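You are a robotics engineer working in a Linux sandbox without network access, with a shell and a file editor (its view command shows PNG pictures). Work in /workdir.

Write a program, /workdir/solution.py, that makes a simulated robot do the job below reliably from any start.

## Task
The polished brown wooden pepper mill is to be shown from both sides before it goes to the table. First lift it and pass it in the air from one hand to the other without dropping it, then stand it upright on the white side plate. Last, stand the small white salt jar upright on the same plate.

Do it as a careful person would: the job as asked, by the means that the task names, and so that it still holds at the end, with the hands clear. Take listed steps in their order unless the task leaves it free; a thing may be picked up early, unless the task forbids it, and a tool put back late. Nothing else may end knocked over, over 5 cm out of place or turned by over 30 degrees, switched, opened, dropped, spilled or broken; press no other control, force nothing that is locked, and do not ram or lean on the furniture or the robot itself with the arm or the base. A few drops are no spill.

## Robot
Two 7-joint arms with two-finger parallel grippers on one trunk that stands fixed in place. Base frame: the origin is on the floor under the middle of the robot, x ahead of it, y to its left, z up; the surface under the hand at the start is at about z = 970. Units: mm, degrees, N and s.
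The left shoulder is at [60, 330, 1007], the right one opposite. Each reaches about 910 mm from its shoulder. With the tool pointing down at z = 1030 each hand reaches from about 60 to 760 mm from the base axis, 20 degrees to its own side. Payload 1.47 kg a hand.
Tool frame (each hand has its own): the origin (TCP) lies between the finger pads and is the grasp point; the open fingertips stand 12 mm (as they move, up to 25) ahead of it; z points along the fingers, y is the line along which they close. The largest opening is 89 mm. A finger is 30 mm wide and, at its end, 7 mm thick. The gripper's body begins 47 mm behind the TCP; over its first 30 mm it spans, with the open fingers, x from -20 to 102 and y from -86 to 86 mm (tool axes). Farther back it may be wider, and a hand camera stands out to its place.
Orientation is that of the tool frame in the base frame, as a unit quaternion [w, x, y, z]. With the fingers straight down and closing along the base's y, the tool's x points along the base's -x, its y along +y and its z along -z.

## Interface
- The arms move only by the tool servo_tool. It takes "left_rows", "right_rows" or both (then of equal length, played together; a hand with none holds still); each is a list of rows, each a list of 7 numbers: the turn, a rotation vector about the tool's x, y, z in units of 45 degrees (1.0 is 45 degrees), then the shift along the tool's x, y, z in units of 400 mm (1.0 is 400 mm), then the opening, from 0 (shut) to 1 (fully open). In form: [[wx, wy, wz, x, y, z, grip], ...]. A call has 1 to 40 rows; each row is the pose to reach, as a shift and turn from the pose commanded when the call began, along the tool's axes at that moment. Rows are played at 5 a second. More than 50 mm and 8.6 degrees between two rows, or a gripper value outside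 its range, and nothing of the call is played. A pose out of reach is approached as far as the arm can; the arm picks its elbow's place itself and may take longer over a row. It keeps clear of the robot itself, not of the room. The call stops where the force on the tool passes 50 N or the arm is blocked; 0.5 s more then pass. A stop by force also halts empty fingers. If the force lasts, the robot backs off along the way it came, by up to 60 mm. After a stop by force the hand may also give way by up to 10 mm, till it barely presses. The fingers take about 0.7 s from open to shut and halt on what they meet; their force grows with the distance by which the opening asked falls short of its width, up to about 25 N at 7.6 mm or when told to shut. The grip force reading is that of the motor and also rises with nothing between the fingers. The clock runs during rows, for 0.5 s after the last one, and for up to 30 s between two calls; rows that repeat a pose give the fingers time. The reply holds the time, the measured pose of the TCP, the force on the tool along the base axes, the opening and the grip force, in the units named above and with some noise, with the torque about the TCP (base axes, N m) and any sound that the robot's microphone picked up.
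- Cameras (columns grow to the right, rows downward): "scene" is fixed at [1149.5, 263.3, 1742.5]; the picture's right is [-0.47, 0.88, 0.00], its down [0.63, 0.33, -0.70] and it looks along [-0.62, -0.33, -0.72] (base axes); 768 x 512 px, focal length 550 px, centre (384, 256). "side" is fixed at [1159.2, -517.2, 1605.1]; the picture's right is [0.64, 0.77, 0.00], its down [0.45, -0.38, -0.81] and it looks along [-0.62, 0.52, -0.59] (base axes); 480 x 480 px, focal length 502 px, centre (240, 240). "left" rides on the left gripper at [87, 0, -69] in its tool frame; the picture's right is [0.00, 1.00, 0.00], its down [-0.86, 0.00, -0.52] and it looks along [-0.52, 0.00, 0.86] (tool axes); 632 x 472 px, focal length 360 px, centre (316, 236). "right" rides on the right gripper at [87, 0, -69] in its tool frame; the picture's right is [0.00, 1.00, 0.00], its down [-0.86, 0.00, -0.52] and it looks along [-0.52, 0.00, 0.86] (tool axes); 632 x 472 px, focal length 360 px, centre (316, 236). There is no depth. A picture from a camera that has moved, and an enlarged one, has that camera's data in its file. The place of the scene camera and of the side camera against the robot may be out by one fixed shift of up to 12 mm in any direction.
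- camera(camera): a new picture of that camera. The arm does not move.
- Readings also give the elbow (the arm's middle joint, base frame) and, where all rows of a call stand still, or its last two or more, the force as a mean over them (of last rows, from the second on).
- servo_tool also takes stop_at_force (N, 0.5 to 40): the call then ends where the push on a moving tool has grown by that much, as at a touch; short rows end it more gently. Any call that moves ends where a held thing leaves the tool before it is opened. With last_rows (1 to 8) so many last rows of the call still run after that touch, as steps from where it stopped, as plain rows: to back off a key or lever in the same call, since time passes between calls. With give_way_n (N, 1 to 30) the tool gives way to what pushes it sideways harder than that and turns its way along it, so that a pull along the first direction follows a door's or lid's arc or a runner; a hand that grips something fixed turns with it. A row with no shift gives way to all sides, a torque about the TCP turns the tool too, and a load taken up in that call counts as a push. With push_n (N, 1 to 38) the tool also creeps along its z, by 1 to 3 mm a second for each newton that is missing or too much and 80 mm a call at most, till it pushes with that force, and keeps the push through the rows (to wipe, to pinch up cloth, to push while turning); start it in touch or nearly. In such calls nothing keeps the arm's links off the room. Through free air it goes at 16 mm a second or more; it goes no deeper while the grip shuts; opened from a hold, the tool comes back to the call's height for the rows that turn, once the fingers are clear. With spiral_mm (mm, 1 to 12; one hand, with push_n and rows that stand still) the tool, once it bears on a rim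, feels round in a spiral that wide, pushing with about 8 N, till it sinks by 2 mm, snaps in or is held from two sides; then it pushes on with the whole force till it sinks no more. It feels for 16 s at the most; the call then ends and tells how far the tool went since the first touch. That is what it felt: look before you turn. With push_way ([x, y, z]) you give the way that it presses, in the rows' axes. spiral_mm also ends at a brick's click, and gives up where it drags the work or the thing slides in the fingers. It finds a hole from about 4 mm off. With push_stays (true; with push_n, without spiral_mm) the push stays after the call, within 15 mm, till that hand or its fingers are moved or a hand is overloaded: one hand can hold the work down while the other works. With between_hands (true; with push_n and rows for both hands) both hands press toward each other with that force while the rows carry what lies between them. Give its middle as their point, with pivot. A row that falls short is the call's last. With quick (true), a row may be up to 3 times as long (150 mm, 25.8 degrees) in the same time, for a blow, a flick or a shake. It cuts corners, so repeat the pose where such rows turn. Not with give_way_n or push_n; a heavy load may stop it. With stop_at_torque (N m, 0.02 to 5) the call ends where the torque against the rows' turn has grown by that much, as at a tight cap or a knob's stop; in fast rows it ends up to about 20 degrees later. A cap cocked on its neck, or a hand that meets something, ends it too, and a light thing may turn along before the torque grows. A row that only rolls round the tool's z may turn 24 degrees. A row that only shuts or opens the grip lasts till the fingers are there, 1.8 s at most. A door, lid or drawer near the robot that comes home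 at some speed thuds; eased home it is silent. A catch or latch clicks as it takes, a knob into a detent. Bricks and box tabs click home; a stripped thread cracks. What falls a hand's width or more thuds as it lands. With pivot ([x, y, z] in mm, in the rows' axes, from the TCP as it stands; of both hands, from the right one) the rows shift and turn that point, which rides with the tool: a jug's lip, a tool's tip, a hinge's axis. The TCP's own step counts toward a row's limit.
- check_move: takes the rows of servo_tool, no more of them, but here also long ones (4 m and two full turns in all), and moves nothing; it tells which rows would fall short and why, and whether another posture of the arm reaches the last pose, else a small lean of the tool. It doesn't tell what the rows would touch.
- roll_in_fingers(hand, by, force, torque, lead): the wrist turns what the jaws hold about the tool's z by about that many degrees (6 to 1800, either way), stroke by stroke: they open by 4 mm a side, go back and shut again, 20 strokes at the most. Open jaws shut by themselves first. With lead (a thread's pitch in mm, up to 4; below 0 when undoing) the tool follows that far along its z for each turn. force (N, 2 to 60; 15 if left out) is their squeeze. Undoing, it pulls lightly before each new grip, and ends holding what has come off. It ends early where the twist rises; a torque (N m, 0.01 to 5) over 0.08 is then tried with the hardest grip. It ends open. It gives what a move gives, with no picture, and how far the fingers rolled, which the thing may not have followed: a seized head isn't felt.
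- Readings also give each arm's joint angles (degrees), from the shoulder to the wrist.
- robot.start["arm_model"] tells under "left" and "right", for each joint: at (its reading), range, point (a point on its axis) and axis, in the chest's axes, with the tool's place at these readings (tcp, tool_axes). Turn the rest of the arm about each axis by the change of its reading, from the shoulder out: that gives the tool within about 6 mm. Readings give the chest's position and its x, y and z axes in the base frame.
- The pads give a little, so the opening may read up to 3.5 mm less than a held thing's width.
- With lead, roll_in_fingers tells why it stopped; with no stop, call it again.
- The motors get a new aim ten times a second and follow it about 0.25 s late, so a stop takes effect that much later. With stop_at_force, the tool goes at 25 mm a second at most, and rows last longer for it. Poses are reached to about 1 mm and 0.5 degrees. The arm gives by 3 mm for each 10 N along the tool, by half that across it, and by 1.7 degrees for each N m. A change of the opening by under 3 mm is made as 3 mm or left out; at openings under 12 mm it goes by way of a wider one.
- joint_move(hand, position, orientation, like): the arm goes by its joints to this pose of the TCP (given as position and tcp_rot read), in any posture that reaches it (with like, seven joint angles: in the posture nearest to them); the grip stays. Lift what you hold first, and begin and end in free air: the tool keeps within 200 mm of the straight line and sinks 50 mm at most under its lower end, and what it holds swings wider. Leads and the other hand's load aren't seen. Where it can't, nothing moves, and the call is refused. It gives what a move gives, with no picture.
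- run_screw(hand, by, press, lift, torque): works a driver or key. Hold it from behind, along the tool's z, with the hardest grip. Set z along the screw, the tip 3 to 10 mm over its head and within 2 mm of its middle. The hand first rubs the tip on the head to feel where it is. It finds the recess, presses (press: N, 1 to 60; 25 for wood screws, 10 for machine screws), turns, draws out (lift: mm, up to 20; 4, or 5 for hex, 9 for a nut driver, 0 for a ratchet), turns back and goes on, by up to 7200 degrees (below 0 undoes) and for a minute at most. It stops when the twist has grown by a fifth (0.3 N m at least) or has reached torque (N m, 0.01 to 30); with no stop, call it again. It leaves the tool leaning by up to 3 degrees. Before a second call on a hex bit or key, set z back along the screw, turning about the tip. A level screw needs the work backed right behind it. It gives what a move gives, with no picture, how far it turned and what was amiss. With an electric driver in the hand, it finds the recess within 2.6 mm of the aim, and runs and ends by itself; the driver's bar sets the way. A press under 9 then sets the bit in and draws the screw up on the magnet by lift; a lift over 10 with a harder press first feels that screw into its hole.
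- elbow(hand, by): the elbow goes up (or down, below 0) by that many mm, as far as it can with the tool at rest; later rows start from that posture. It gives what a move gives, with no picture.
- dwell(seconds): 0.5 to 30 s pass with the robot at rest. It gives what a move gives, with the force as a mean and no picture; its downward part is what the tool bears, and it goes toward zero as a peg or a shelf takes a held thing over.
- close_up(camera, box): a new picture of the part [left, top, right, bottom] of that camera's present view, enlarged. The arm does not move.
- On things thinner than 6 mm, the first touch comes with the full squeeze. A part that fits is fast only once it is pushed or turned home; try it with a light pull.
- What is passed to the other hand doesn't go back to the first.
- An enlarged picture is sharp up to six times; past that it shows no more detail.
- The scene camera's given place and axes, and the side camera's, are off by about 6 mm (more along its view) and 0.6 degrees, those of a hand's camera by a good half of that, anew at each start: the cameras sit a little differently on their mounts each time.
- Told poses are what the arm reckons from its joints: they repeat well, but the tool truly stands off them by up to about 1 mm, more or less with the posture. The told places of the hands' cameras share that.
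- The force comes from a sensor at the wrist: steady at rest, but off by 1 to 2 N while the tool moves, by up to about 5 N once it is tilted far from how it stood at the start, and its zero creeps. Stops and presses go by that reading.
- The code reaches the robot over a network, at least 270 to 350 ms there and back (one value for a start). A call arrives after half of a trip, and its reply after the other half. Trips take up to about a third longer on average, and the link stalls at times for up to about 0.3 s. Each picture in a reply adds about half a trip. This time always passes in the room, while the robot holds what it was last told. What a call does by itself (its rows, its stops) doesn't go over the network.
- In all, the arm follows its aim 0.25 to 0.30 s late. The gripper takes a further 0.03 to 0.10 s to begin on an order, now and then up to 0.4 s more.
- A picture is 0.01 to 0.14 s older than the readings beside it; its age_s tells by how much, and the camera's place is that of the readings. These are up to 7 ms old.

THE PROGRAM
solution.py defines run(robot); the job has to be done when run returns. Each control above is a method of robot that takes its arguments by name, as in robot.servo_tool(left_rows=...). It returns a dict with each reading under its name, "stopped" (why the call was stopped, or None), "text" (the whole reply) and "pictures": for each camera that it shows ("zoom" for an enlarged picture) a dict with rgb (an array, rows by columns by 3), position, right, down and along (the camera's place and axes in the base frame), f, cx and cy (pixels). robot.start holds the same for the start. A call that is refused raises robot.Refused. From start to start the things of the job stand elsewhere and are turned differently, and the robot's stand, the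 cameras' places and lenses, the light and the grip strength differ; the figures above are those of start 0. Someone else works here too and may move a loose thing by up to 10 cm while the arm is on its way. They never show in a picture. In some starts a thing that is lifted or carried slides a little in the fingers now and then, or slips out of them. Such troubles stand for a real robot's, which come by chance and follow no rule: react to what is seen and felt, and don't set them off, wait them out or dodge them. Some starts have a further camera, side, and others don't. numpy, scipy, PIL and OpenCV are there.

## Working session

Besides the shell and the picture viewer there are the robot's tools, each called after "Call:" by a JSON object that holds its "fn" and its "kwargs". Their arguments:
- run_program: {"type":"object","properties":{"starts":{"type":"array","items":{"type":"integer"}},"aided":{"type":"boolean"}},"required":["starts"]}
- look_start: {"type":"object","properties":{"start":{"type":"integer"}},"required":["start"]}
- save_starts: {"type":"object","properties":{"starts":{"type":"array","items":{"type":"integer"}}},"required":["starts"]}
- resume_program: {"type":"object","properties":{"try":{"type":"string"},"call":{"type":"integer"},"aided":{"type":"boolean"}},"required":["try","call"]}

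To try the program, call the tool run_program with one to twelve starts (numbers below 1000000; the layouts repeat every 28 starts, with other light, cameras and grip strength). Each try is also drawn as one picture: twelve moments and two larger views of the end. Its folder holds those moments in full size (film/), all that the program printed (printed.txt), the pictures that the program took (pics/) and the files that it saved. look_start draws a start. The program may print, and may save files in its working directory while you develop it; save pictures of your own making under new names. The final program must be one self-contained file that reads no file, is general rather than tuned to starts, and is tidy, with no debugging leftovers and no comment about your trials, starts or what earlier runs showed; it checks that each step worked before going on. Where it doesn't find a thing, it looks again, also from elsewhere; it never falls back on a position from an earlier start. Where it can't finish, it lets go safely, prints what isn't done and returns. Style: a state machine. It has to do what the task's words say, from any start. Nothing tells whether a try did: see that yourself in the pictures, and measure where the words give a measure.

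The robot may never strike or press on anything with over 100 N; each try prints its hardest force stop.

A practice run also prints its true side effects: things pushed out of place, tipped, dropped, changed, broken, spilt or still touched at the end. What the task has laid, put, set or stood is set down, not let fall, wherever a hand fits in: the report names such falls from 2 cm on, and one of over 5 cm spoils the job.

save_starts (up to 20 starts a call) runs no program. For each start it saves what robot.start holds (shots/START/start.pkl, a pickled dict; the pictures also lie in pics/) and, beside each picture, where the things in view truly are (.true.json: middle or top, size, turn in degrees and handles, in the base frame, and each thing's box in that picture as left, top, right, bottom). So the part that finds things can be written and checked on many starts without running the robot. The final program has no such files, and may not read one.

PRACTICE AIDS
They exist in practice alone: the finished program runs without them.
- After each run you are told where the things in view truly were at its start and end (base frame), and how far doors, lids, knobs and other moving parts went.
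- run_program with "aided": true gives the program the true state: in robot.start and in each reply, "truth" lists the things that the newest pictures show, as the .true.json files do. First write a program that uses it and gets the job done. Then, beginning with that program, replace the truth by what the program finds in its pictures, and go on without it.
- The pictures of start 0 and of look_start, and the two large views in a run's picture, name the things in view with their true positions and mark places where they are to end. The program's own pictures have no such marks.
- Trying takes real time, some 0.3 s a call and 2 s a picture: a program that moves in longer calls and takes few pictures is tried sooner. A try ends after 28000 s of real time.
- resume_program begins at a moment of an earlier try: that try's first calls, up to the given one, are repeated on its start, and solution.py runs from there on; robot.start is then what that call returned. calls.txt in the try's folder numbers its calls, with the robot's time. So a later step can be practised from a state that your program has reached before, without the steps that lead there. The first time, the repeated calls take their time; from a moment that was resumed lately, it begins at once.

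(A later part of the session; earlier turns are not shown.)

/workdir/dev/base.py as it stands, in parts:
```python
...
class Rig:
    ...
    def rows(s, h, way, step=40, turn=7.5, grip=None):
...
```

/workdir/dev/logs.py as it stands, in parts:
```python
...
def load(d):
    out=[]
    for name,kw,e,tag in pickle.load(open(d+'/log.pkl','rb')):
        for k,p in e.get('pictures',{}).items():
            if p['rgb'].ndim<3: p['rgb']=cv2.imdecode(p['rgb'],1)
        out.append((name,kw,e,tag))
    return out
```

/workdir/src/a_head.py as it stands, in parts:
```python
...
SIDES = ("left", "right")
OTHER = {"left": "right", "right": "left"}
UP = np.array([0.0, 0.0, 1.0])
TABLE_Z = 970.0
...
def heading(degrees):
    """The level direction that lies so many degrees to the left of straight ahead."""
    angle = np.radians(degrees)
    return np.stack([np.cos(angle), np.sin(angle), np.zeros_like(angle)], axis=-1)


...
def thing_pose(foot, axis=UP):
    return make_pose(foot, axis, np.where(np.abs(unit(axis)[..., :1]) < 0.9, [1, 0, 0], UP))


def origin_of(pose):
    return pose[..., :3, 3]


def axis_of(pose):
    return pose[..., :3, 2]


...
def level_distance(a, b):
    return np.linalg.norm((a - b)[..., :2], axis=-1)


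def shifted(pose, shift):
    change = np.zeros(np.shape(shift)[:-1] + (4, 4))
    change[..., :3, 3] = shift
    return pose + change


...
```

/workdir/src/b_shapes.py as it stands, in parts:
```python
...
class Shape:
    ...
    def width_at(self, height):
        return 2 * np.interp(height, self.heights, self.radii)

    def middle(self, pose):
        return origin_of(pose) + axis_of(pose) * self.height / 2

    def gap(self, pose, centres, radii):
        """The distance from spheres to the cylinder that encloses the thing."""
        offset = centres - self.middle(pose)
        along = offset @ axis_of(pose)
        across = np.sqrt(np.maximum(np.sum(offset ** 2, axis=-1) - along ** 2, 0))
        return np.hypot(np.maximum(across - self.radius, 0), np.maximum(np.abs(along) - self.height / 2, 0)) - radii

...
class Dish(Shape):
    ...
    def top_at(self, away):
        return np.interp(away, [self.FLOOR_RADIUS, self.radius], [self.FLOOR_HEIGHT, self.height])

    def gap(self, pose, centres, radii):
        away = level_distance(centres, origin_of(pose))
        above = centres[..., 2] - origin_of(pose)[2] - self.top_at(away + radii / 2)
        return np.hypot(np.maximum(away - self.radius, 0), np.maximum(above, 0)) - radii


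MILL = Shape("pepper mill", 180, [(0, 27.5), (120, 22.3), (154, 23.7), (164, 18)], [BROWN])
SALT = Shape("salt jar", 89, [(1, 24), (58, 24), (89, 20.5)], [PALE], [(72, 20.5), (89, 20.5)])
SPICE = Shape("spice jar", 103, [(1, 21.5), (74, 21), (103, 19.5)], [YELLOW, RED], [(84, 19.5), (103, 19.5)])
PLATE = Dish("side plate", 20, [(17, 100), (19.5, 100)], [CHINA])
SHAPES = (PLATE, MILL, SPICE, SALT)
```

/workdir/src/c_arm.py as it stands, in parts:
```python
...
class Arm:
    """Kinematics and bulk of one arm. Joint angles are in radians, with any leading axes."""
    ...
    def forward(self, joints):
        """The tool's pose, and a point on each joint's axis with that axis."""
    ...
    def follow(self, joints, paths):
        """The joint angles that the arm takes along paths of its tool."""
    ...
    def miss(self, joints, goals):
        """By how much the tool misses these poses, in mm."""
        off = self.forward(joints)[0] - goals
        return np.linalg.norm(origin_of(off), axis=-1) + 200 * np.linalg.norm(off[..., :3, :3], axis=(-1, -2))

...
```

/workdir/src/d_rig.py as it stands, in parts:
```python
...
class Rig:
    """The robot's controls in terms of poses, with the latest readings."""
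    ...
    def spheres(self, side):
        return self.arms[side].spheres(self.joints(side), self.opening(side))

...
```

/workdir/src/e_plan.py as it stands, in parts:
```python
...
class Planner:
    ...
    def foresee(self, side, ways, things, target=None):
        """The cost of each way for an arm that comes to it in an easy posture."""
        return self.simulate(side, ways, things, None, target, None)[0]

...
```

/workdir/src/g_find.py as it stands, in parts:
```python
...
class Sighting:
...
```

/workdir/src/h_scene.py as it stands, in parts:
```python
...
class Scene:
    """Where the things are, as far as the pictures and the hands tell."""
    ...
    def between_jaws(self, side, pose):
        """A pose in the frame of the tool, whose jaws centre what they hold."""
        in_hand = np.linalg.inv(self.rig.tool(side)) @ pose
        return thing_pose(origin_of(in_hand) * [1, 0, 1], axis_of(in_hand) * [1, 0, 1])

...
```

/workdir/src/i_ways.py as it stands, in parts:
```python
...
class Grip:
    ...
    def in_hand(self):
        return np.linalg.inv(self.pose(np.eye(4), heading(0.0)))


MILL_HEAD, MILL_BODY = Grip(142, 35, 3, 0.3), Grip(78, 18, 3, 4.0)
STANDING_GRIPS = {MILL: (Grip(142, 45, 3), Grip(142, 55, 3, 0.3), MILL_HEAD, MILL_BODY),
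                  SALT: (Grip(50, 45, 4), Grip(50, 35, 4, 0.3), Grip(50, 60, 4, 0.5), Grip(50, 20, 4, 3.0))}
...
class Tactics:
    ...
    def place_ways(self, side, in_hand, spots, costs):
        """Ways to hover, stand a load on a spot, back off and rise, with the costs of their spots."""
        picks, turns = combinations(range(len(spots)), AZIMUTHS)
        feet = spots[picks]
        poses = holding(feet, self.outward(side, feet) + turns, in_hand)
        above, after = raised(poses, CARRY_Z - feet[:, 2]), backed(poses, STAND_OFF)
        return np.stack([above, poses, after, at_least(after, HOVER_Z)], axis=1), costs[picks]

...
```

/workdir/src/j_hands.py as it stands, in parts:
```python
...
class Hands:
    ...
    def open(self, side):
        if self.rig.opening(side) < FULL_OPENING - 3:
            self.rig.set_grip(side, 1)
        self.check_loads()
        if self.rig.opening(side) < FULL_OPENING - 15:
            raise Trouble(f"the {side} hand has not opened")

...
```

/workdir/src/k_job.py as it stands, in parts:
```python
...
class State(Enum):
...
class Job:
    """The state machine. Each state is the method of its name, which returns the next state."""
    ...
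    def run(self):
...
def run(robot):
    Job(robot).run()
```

View /workdir/view/a.png

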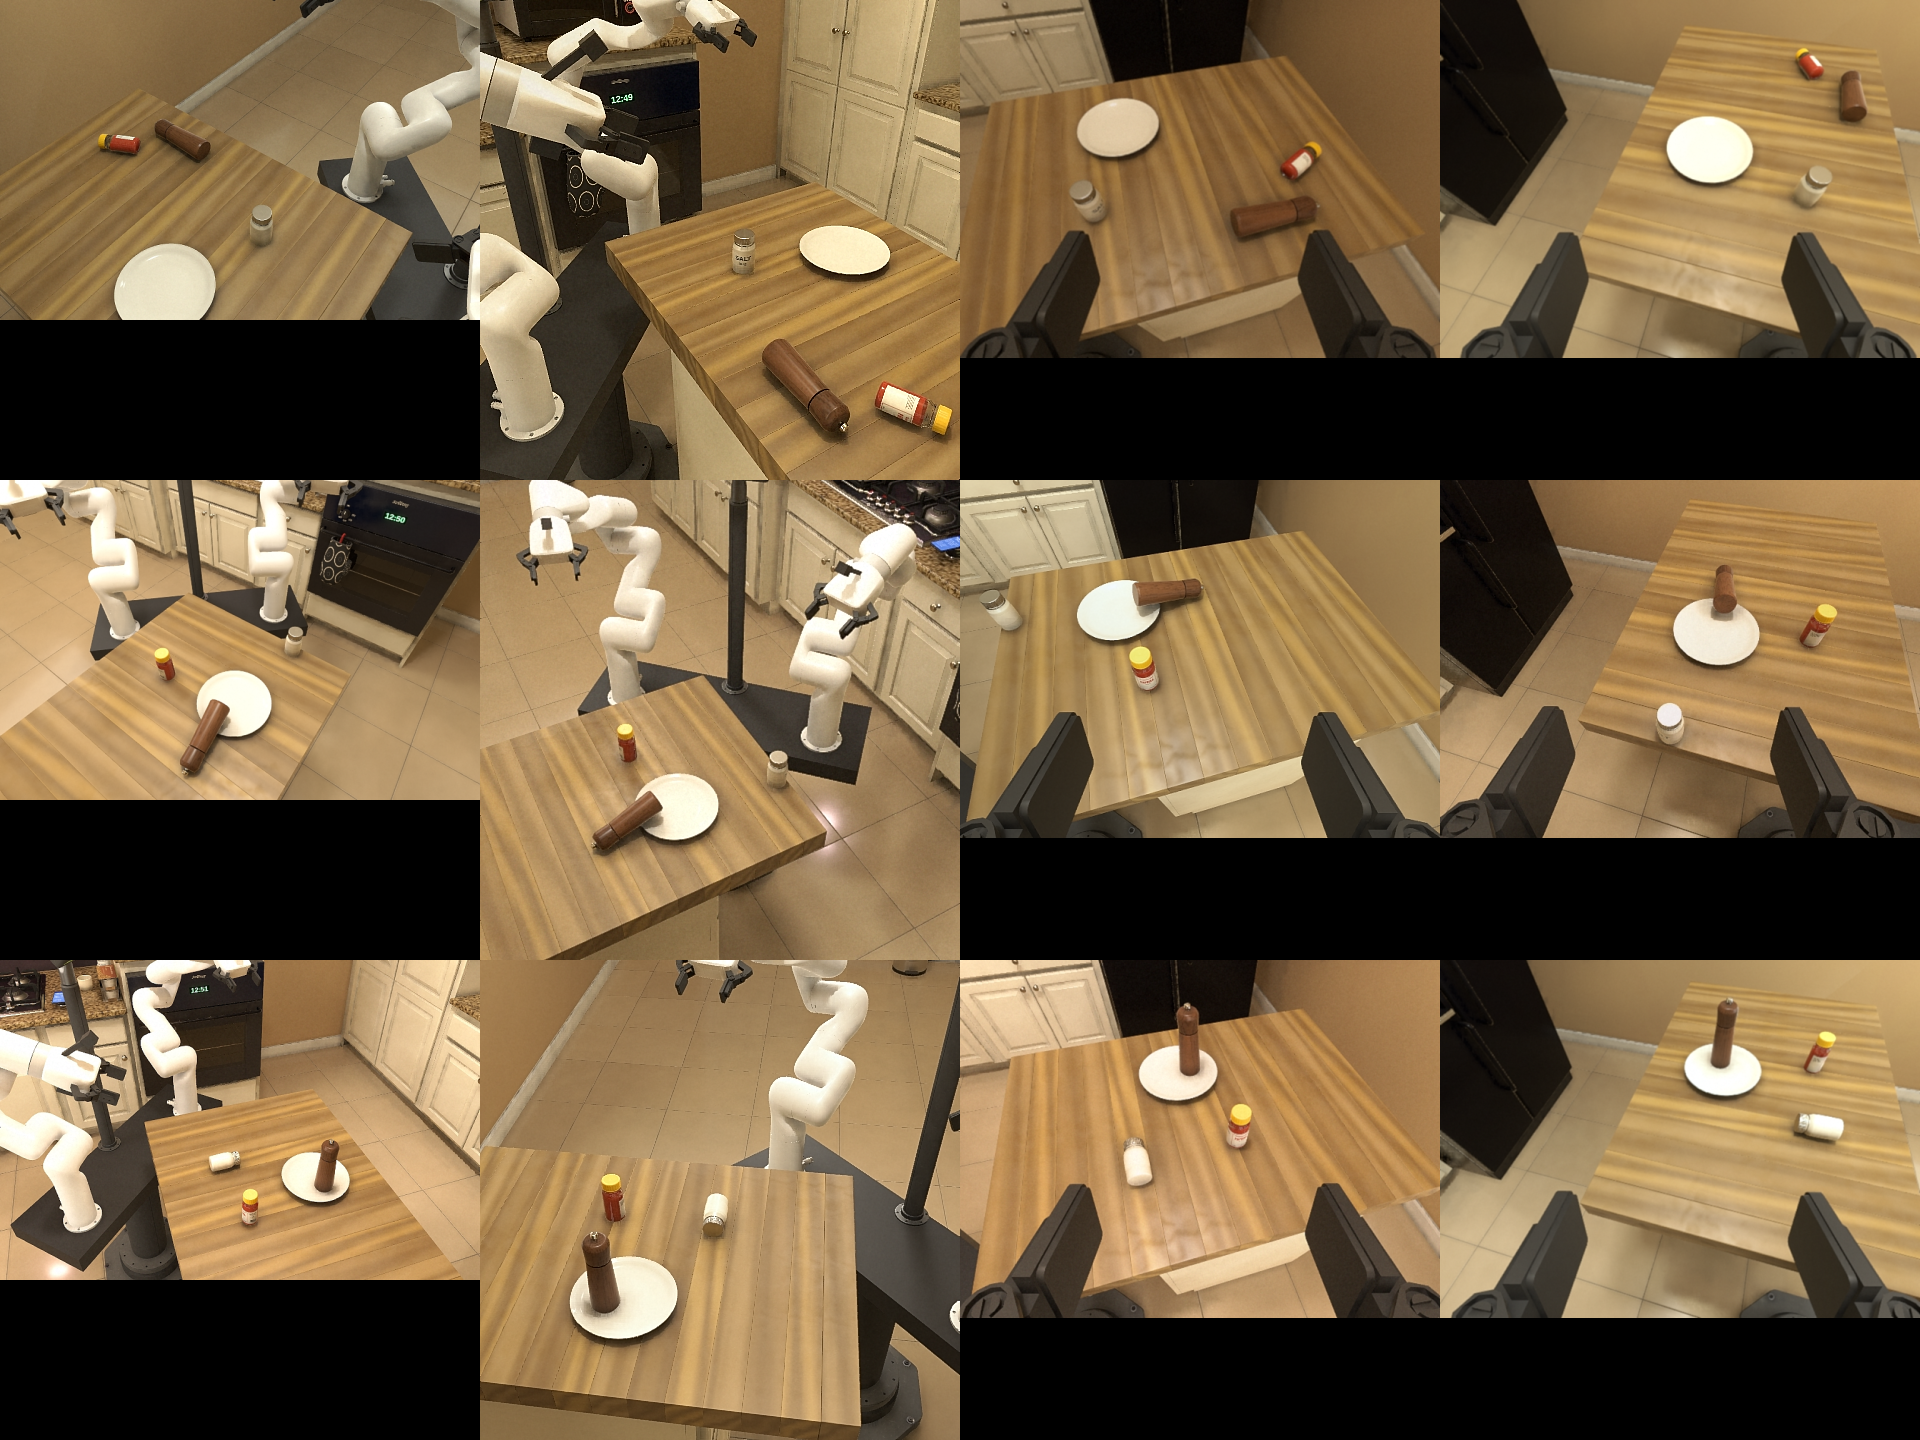

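```bash
cd /workdir && cat > dev/fake.py <<'E'
"""Kinematic stand-in for the robot, with perfect sight: tests planning and logic offline."""
import pickle,glob,json,sys,time,subprocess
parts=['a_head','c_arm','b_shapes','d_rig','e_plan','f_view','g_find','h_scene','i_ways','j_hands','k_job']
for p in parts: exec(compile(open(f'src/{p}.py').read(),p,'exec'))
START=pickle.load(open('shots/0/start.pkl','rb')); START['pictures']={}
def layout(s):
    t={}
    for p in glob.glob(f'shots/{s%28}/pics/*.true.json'):
        for x in json.load(open(p))['things']: t[x['name']]=x['centre']
    t.setdefault('spice jar',{0:[750,-283],2:[640,-250],10:[650,-254],12:[700,-300],24:[700,-200],26:[700,-250]}.get(s%28))
    return {sh:thing_pose([*t[sh.name][:2],TABLE_Z]) for sh in SHAPES}
class Fake:
    class Refused(Exception): pass
    def __init__(s,things):
        s.true=dict(things); s.start=dict(START); s.arms={h:Arm(START,h) for h in SIDES}
        s.q={h:np.radians(START[h+'_joint angles']) for h in SIDES}; s.w={h:89. for h in SIDES}; s.att={}; s.notes=[]; s.state=''; s.event=None; s.rows=0
    def tool(s,h): return s.arms[h].forward(s.q[h])[0]
    def read(s,stopped=None):
        r={'stopped':stopped}
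        for h in SIDES:
            T=s.tool(h); x,y,z,w=Rotation.from_matrix(T[:3,:3]).as_quat()
            r.update({h+'_position':T[:3,3].tolist(),h+'_tcp_rot':[w,x,y,z],h+'_grip_width':s.w[h],h+'_joint angles':np.degrees(s.q[h]).tolist()})
        return r
    def dwell(s,seconds): return s.read()
    def lowest(s,sh):
        P=s.true[sh]; a=axis_of(P); sn=np.sqrt(max(0,1-a[2]**2))
        return min(origin_of(P)[2]+h*a[2]-r*sn for h,r in zip([0,*sh.heights],[sh.radii[0],*sh.radii]))
    def ground(s,sh):
        d=level_distance(origin_of(s.true[sh]),origin_of(s.true[PLATE])); return TABLE_Z+(PLATE.top_at(d) if d<100 else 0)
    def note(s,t):
        t=f'{s.state}:{t}'
        if t not in s.notes: s.notes.append(t)
    def servo_tool(s,left_rows=None,right_rows=None,stop_at_force=None):
        h='left' if left_rows else 'right'; rows=np.array(left_rows or right_rows); T0=s.tool(h); arm=s.arms[h]
        assert len(rows)<=40; d=np.diff(np.vstack([np.zeros(7),rows]),axis=0); assert np.linalg.norm(d[:,3:6],axis=1).max()*400<50.5
        R=Rotation.from_rotvec(np.vstack([np.zeros(3),rows[:,:3]*45]),degrees=True); assert np.degrees((R[:-1].inv()*R[1:]).magnitude()).max()<8.6
        for k,r in enumerate(rows):
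            s.rows+=1
            G=np.eye(4); G[:3,:3]=Rotation.from_rotvec(r[:3]*45,degrees=True).as_matrix(); G[:3,3]=r[3:6]*400; G=T0@G
            s.q[h]=arm.follow(s.q[h],np.stack([G,G]))[-1]; T=s.tool(h)
            if arm.miss(s.q[h],G)>8: s.note('short')
            if r[6]<.1 and h not in s.att and s.w[h]>0:
                s.w[h]=0.
                for sh in (MILL,SALT):
                    P=s.true[sh]; o=origin_of(T)-origin_of(P); al=o@axis_of(P)
                    if 0<al<sh.height and np.linalg.norm(o-al*axis_of(P))<20: s.att[h]=(sh,np.linalg.inv(T)@P); s.w[h]=sh.width_at(al)
            if r[6]>.1:
                s.w[h]=89.*r[6]
                if h in s.att:
                    sh=s.att.pop(h)[0]
                    if OTHER[h] not in s.att and s.lowest(sh)-s.ground(sh)>5: s.note('dropped')
            c,rad=arm.spheres(s.q[h],s.w[h])
            if (c[7:,2]-rad[7:]).min()<TABLE_Z: s.note('table')
            c2,r2=s.arms[OTHER[h]].spheres(s.q[OTHER[h]],s.w[OTHER[h]])
            if (cdist(c,c2)-rad[:,None]-r2).min()<-2: s.note('arms')
            for sh,P in s.true.items():
                near=np.linalg.norm(origin_of(T)-sh.middle(P))<sh.height/2+25 and sh in(MILL,SALT)
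                if not near and sh.gap(P,c,rad).min()<-1: s.note('hits '+sh.name)
            if h in s.att:
                sh,ih=s.att[h]; s.true[sh]=T@ih; lc,lr=sh.spheres(s.true[sh])
                for o,P in s.true.items():
                    if o not in(sh,PLATE) and o.gap(P,lc,lr).min()<-3: s.note('load hits '+o.name)
                if s.lowest(sh)<s.ground(sh)-.5 and stop_at_force: return s.read('the force on the tool changed by as much as was asked')
                if s.lowest(sh)<TABLE_Z-4: s.note('load in table')
                if s.event and s.event(s,h,sh,k/len(rows)): s.event=None; s.att.pop(h); s.w[h]=0.; return s.read('left the tool')
        return s.read()
FAKE=None; VERBOSE=False; TROUBLES=[]
Rig.pictures=lambda self:{}
Scene.sight=lambda self,shape,thorough:Sighting(FAKE.true[shape],1.5,3.)
def _inspect(self,side):
    l=self.loads[side]; l.in_hand=self.between_jaws(side,FAKE.true[l.shape])
Scene.inspect_load=_inspect
_print=print
def print(*a):
    TROUBLES.append(' '.join(map(str,a)))
    if VERBOSE: _print(*a)
for _s in State:
    if _s is not State.END:
        def _mk(old,nm):
            def f(self):
                FAKE.state=nm
                if VERBOSE: _print('==',nm,self.hold and (self.hold.shape.name,self.hold.side,self.hold.grip),{h:np.degrees(FAKE.q[h]).round().astype(int).tolist() for h in SIDES})
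                return old(self)
            return f
        setattr(Job,_s.name.lower(),_mk(getattr(Job,_s.name.lower()),_s.name))
def play(things,event=None):
    global FAKE
    FAKE=Fake(things); FAKE.start.update(FAKE.read()); FAKE.event=event; TROUBLES.clear(); job=Job(FAKE); job.run()
    return TROUBLES[-1].startswith('Done'),FAKE.notes,list(TROUBLES[:-1]),job
def apart(things,least=15):
    for a in things:
        for b in things:
            if a is not b and b is not PLATE:
                c,r=b.spheres(things[b])
                if (a.gap(things[a],c,r).min() if a is not PLATE else (level_distance(c,origin_of(things[a]))-100-r).min())<least: return False
    return True
def lying(sh,mid,az):
    ax=heading(float(az)); return thing_pose(np.array([*mid[:2],TABLE_Z+sh.radius])-ax*sh.height/2,ax)
def fall(rng,shape,state,info):
    at=rng.uniform(.1,.9)
    def ev(f,h,sh,share):
        if sh is shape and f.state==state and share>at:
            for _ in range(200):
                az=rng.uniform(-180,180); mid=origin_of(f.true[sh])+heading(az)*sh.height*.6+np.append(rng.normal(0,30,2),0)
                P=lying(sh,mid,az)
                if apart({**{k:v for k,v in f.true.items() if not(k is MILL and sh is SALT)},sh:P},3) and mid[0]>250: break
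            f.true[sh]=P; info.update(mid=mid[:2].round().tolist(),az=round(az)); return True
    return ev
E
cat > dev/fk1.py <<'E'
import sys; exec(open('dev/fake.py').read())
from collections import Counter
mode=sys.argv[1]; a,b=int(sys.argv[2]),int(sys.argv[3]); VERBOSE=len(sys.argv)>4; res=Counter(); t0=time.time()
for n in range(a,b):
    rng=np.random.default_rng(n); T=layout(n); ev=None; info={}
    if mode=='moved':
        while True:
            sh=SHAPES[rng.integers(4)]; U={**T,sh:shifted(T[sh],heading(rng.uniform(0,360))*rng.uniform(50,100))}
            if apart(U,10): T=U; info={sh.name:origin_of(U[sh])[:2].round().tolist()}; break
    if mode=='mill1': ev=fall(rng,MILL,['LIFT','PRESENT'][n//28%2],info)
    if mode=='mill2': ev=fall(rng,MILL,'CARRY',info)
    if mode=='salt': ev=fall(rng,SALT,['CARRY','LIFT'][n//28%2],info)
    ok,notes,tr,job=play(T,ev); res[ok,bool(notes)]+=1
    tr=[t for t in tr if 'slipped' not in t]
    if not ok or notes or tr: _print(n,ok,info,notes,dict(Counter(t[11:] for t in tr)),flush=True)
_print(mode,dict(res),round(time.time()-t0),'s')
E
(python dev/fk1.py plain 0 28 > /tmp/a.txt &  python dev/fk1.py moved 0 28 > /tmp/b.txt; wait; cat /tmp/a.txt /tmp/b.txt)
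```

```text
plain {(True, False): 28} 109 s
15 False {'salt jar': [537.0, 274.0]} [] {'CARRY: the left arm finds no clear way': 8, 'CARRY: the right arm finds no clear way': 5}
moved {(True, False): 27, (False, False): 1} 117 s
```

```bash
cd /workdir && python dev/fk1.py moved 15 16 v | cut -c1-220 | head -60
```

```text
== SURVEY None {'left': [48, -14, -6, 70, -2, 124, -139], 'right': [42, -14, -1, 72, 0, 122, -139]}
== CHOOSE None {'left': [-7, -58, -11, 121, 36, 68, -45], 'right': [-2, -59, -12, 121, 31, 66, -42]}
== APPROACH ('pepper mill', 'left', Grip(height=142, pitch=45, short=3, cost=0.0)) {'left': [-7, -58, -11, 121, 36, 68, -45], 'right': [-2, -59, -12, 121, 31, 66, -42]}
== GRASP ('pepper mill', 'left', Grip(height=142, pitch=45, short=3, cost=0.0)) {'left': [26, -2, 11, 92, 43, 72, -72], 'right': [-2, -59, -12, 121, 31, 66, -42]}
== LIFT ('pepper mill', 'left', Grip(height=142, pitch=45, short=3, cost=0.0)) {'left': [31, 3, 15, 104, 45, 54, -77], 'right': [-2, -59, -12, 121, 31, 66, -42]}
== PRESENT ('pepper mill', 'left', Grip(height=142, pitch=45, short=3, cost=0.0)) {'left': [30, 5, 15, 81, 38, 71, -62], 'right': [-2, -59, -12, 121, 31, 66, -42]}
== TAKE_OVER ('pepper mill', 'left', Grip(height=142, pitch=45, short=3, cost=0.0)) {'left': [27, -3, 11, 90, 38, 66, -59], 'right': [-2, -59, -12, 121, 31, 66, -42]}
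== LET_GO ('pepper mill', 'left', Grip(height=142, pitch=45, short=3, cost=0.0)) {'left': [27, -3, 11, 90, 38, 66, -59], 'right': [42, -29, -33, 130, 60, 70, -99]}
== CARRY ('pepper mill', 'right', Grip(height=78, pitch=18, short=3, cost=4.0)) {'left': [-3, -58, -12, 121, 32, 66, -43], 'right': [42, -29, -33, 130, 60, 70, -99]}
== SET_DOWN ('pepper mill', 'right', Grip(height=78, pitch=18, short=3, cost=4.0)) {'left': [-3, -58, -12, 121, 32, 66, -43], 'right': [52, 0, -6, 109, 90, 13, -94]}
== SURVEY ('pepper mill', 'right', Grip(height=78, pitch=18, short=3, cost=4.0)) {'left': [-3, -58, -12, 121, 32, 66, -43], 'right': [51, -16, -7, 122, 76, 14, -82]}
== CHOOSE ('pepper mill', 'right', Grip(height=78, pitch=18, short=3, cost=4.0)) {'left': [-3, -58, -12, 121, 32, 66, -43], 'right': [5, -60, -13, 122, 25, 63, -37]}
== APPROACH ('salt jar', 'left', Grip(height=50, pitch=35, short=4, cost=0.3)) {'left': [-3, -58, -12, 121, 32, 66, -43], 'right': [5, -60, -13, 122, 25, 63, -37]}
== GRASP ('salt jar', 'left', Grip(height=50, pitch=35, short=4, cost=0.3)) {'left': [5, -39, -14, 130, 36, 51, -59], 'right': [5, -60, -13, 122, 25, 63, -37]}
== LIFT ('salt jar', 'left', Grip(height=50, pitch=35, short=4, cost=0.3)) {'left': [28, -24, -25, 146, 68, 21, -94], 'right': [5, -60, -13, 122, 25, 63, -37]}
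== CARRY ('salt jar', 'left', Grip(height=50, pitch=35, short=4, cost=0.3)) {'left': [15, -30, -14, 134, 43, 35, -64], 'right': [5, -60, -13, 122, 25, 63, -37]}
Trouble in CARRY: the left arm finds no clear way
== RECOVER ('salt jar', 'left', Grip(height=50, pitch=35, short=4, cost=0.3)) {'left': [15, -30, -14, 134, 43, 35, -64], 'right': [5, -60, -13, 122, 25, 63, -37]}
== SURVEY ('salt jar', 'left', Grip(height=50, pitch=35, short=4, cost=0.3)) {'left': [15, -30, -14, 134, 43, 35, -64], 'right': [5, -60, -13, 122, 25, 63, -37]}
== CHOOSE ('salt jar', 'left', Grip(height=50, pitch=35, short=4, cost=0.3)) {'left': [15, -30, -14, 134, 43, 35, -64], 'right': [5, -60, -13, 122, 25, 63, -37]}
== LIFT ('salt jar', 'left', Grip(height=50, pitch=35, short=4, cost=0.3)) {'left': [15, -30, -14, 134, 43, 35, -64], 'right': [5, -60, -13, 122, 25, 63, -37]}
== CARRY ('salt jar', 'left', Grip(height=50, pitch=35, short=4, cost=0.3)) {'left': [15, -30, -14, 134, 43, 35, -64], 'right': [5, -60, -13, 122, 25, 63, -37]}
Trouble in CARRY: the left arm finds no clear way
== RECOVER ('salt jar', 'left', Grip(height=50, pitch=35, short=4, cost=0.3)) {'left': [15, -30, -14, 134, 43, 35, -64], 'right': [5, -60, -13, 122, 25, 63, -37]}
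== SURVEY ('salt jar', 'left', Grip(height=50, pitch=35, short=4, cost=0.3)) {'left': [15, -30, -14, 134, 43, 35, -64], 'right': [5, -60, -13, 122, 25, 63, -37]}
== CHOOSE ('salt jar', 'left', Grip(height=50, pitch=35, short=4, cost=0.3)) {'left': [15, -30, -14, 134, 43, 35, -64], 'right': [5, -60, -13, 122, 25, 63, -37]}
== LIFT ('salt jar', 'left', Grip(height=50, pitch=35, short=4, cost=0.3)) {'left': [15, -30, -14, 134, 43, 35, -64], 'right': [5, -60, -13, 122, 25, 63, -37]}
== PUT_ASIDE ('salt jar', 'left', Grip(height=50, pitch=35, short=4, cost=0.3)) {'left': [15, -30, -14, 134, 43, 35, -64], 'right': [5, -60, -13, 122, 25, 63, -37]}
== SURVEY ('salt jar', 'left', Grip(height=50, pitch=35, short=4, cost=0.3)) {'left': [6, -39, -14, 131, 36, 51, -59], 'right': [5, -60, -13, 122, 25, 63, -37]}
== CHOOSE ('salt jar', 'left', Grip(height=50, pitch=35, short=4, cost=0.3)) {'left': [-2, -58, -12, 121, 32, 66, -42], 'right': [5, -60, -13, 122, 25, 63, -37]}
== APPROACH ('salt jar', 'left', Grip(height=50, pitch=45, short=4, cost=0.0)) {'left': [-2, -58, -12, 121, 32, 66, -42], 'right': [5, -60, -13, 122, 25, 63, -37]}
== GRASP ('salt jar', 'left', Grip(height=50, pitch=45, short=4, cost=0.0)) {'left': [3, -33, -10, 122, 28, 59, -52], 'right': [5, -60, -13, 122, 25, 63, -37]}
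== LIFT ('salt jar', 'left', Grip(height=50, pitch=45, short=4, cost=0.0)) {'left': [15, -21, -13, 143, 48, 27, -73], 'right': [5, -60, -13, 122, 25, 63, -37]}
== CARRY ('salt jar', 'left', Grip(height=50, pitch=45, short=4, cost=0.0)) {'left': [8, -26, -9, 127, 32, 45, -54], 'right': [5, -60, -13, 122, 25, 63, -37]}
Trouble in CARRY: the left arm finds no clear way
== RECOVER ('salt jar', 'left', Grip(height=50, pitch=45, short=4, cost=0.0)) {'left': [8, -26, -9, 127, 32, 45, -54], 'right': [5, -60, -13, 122, 25, 63, -37]}
== SURVEY ('salt jar', 'left', Grip(height=50, pitch=45, short=4, cost=0.0)) {'left': [8, -26, -9, 127, 32, 45, -54], 'right': [5, -60, -13, 122, 25, 63, -37]}
== CHOOSE ('salt jar', 'left', Grip(height=50, pitch=45, short=4, cost=0.0)) {'left': [8, -26, -9, 127, 32, 45, -54], 'right': [5, -60, -13, 122, 25, 63, -37]}
== LIFT ('salt jar', 'left', Grip(height=50, pitch=45, short=4, cost=0.0)) {'left': [8, -26, -9, 127, 32, 45, -54], 'right': [5, -60, -13, 122, 25, 63, -37]}
== CARRY ('salt jar', 'left', Grip(height=50, pitch=45, short=4, cost=0.0)) {'left': [8, -26, -9, 127, 32, 45, -54], 'right': [5, -60, -13, 122, 25, 63, -37]}
Trouble in CARRY: the left arm finds no clear way
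== RECOVER ('salt jar', 'left', Grip(height=50, pitch=45, short=4, cost=0.0)) {'left': [8, -26, -9, 127, 32, 45, -54], 'right': [5, -60, -13, 122, 25, 63, -37]}
== SURVEY ('salt jar', 'left', Grip(height=50, pitch=45, short=4, cost=0.0)) {'left': [8, -26, -9, 127, 32, 45, -54], 'right': [5, -60, -13, 122, 25, 63, -37]}
== CHOOSE ('salt jar', 'left', Grip(height=50, pitch=45, short=4, cost=0.0)) {'left': [8, -26, -9, 127, 32, 45, -54], 'right': [5, -60, -13, 122, 25, 63, -37]}
== LIFT ('salt jar', 'left', Grip(height=50, pitch=45, short=4, cost=0.0)) {'left': [8, -26, -9, 127, 32, 45, -54], 'right': [5, -60, -13, 122, 25, 63, -37]}
== PUT_ASIDE ('salt jar', 'left', Grip(height=50, pitch=45, short=4, cost=0.0)) {'left': [8, -26, -9, 127, 32, 45, -54], 'right': [5, -60, -13, 122, 25, 63, -37]}
== SURVEY ('salt jar', 'left', Grip(height=50, pitch=45, short=4, cost=0.0)) {'left': [3, -33, -11, 122, 28, 59, -52], 'right': [5, -60, -13, 122, 25, 63, -37]}
== CHOOSE ('salt jar', 'left', Grip(height=50, pitch=45, short=4, cost=0.0)) {'left': [-2, -59, -12, 121, 31, 66, -42], 'right': [5, -60, -13, 122, 25, 63, -37]}
== APPROACH ('salt jar', 'right', Grip(height=50, pitch=35, short=4, cost=0.3)) {'left': [-2, -59, -12, 121, 31, 66, -42], 'right': [5, -60, -13, 122, 25, 63, -37]}
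== GRASP ('salt jar', 'right', Grip(height=50, pitch=35, short=4, cost=0.3)) {'left': [-2, -59, -12, 121, 31, 66, -42], 'right': [39, 21, 33, 73, -59, 56, 64]}
== LIFT ('salt jar', 'right', Grip(height=50, pitch=35, short=4, cost=0.3)) {'left': [-2, -59, -12, 121, 31, 66, -42], 'right': [39, 36, 25, 80, -77, 40, 84]}
== CARRY ('salt jar', 'right', Grip(height=50, pitch=35, short=4, cost=0.3)) {'left': [-2, -59, -12, 121, 31, 66, -42], 'right': [39, 33, 30, 66, -64, 51, 65]}
Trouble in CARRY: the right arm finds no clear way
== RECOVER ('salt jar', 'right', Grip(height=50, pitch=35, short=4, cost=0.3)) {'left': [-2, -59, -12, 121, 31, 66, -42], 'right': [39, 33, 30, 66, -64, 51, 65]}
== SURVEY ('salt jar', 'right', Grip(height=50, pitch=35, short=4, cost=0.3)) {'left': [-2, -59, -12, 121, 31, 66, -42], 'right': [39, 33, 30, 66, -64, 51, 65]}
== CHOOSE ('salt jar', 'right', Grip(height=50, pitch=35, short=4, cost=0.3)) {'left': [-2, -59, -12, 121, 31, 66, -42], 'right': [39, 33, 30, 66, -64, 51, 65]}
== LIFT ('salt jar', 'right', Grip(height=50, pitch=35, short=4, cost=0.3)) {'left': [-2, -59, -12, 121, 31, 66, -42], 'right': [39, 33, 30, 66, -64, 51, 65]}
== CARRY ('salt jar', 'right', Grip(height=50, pitch=35, short=4, cost=0.3)) {'left': [-2, -59, -12, 121, 31, 66, -42], 'right': [39, 33, 30, 66, -64, 51, 65]}
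Trouble in CARRY: the right arm finds no clear way
== RECOVER ('salt jar', 'right', Grip(height=50, pitch=35, short=4, cost=0.3)) {'left': [-2, -59, -12, 121, 31, 66, -42], 'right': [39, 33, 30, 66, -64, 51, 65]}
```

```bash
cd /workdir && (timeout 560 python dev/fk1.py moved 28 140 > /tmp/a.txt &  timeout 560 python dev/fk1.py moved 140 252 > /tmp/b.txt; wait; cat /tmp/a.txt /tmp/b.txt)
```

```text
71 False {'salt jar': [423.0, 321.0]} [] {'CARRY: the right arm finds no clear way': 8, 'CARRY: the left arm finds no clear way': 5}
99 False {'salt jar': [441.0, 306.0]} [] {'CARRY: the right arm finds no clear way': 8, 'CARRY: the left arm finds no clear way': 5}
moved {(True, False): 110, (False, False): 2} 478 s
moved {(True, False): 112} 467 s
```

```bash
cd /workdir && cat > /tmp/d.py <<'E'
exec(open('dev/fake.py').read())
import sys
np.set_printoptions(linewidth=200,precision=1,suppress=True)
T=layout(15); T[SALT]=thing_pose([537,274,970.])
ok,notes,tr,job=play(T)
_print({k.name:origin_of(v).round().tolist() for k,v in FAKE.true.items()})
_print(np.degrees(job.rig.arms['left'].low),np.degrees(job.rig.arms['left'].high))
c=origin_of(T[PLATE])+UP*6
for side in SIDES:
  for g in STANDING_GRIPS[SALT]:
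    row=[]
    for u in range(0,360,30):
        things={PLATE:T[PLATE],SPICE:T[SPICE],MILL:thing_pose(c+37*heading(u))}
        ways,_=job.tactics.place_ways(side,g.in_hand(),(c-37*heading(u))[None],np.zeros(1))
        row.append(job.tactics.planner.foresee(side,ways,things).min())
    _print(side,g.pitch,np.array(row))
for side in SIDES:
  for g in (MILL_BODY,MILL_HEAD):
    row=[]
    for u in range(0,360,30):
        things={PLATE:T[PLATE],SPICE:T[SPICE],SALT:T[SALT]}
        ways,_=job.tactics.place_ways(side,g.in_hand(),(c+37*heading(u))[None],np.zeros(1))
        row.append(job.tactics.planner.foresee(side,ways,things).min())
    _print('mill',side,g.pitch,np.array(row))
E
python /tmp/d.py
```

```text
{'side plate': [512.0, 89.0, 970.0], 'pepper mill': [523.0, 124.0, 975.0], 'spice jar': [560.0, -93.0, 970.0], 'salt jar': [537.0, 274.0, 969.0]}
[-175. -116. -175.   -3. -175.  -95. -175.] [175. 118. 175. 181. 175. 178. 175.]
left 45 [2.4 2.4 2.8 6.8 inf inf inf inf 3.  2.5 2.5 2.5]
left 35 [1.8 1.7 2.2 6.4 inf inf inf 7.6 2.4 1.8 1.9 2.2]
left 60 [7.2 7.1 7.3 7.3 inf inf inf inf inf inf inf 7.3]
left 20 [2.4 1.8 2.2 5.8 inf inf inf 6.9 2.4 1.9 2.2 3.5]
right 45 [2.3 2.3 2.3 2.4 4.9 inf inf inf inf inf 6.6 2.8]
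right 35 [1.6 1.7 1.9 4.3 7.7 6.4 inf inf inf inf 4.5 2.1]
right 60 [7.2 7.2 7.7 inf inf inf inf inf inf inf 7.8 7.1]
right 20 [1.8 2.1 2.7 5.1 inf inf inf inf inf inf 3.4 1.9]
mill left 18 [1.  0.9 0.9 0.9 1.  0.9 0.8 0.8 0.8 0.9 1.  1. ]
mill left 35 [0.4 0.4 0.4 0.5 0.5 0.5 0.5 0.5 0.4 0.4 0.4 0.4]
mill right 18 [0.8 0.7 0.7 0.8 0.8 0.7 0.8 0.8 0.9 1.  0.9 0.9]
mill right 35 [0.3 0.3 0.3 0.3 0.4 0.4 0.4 0.4 0.4 0.4 0.4 0.4]
```

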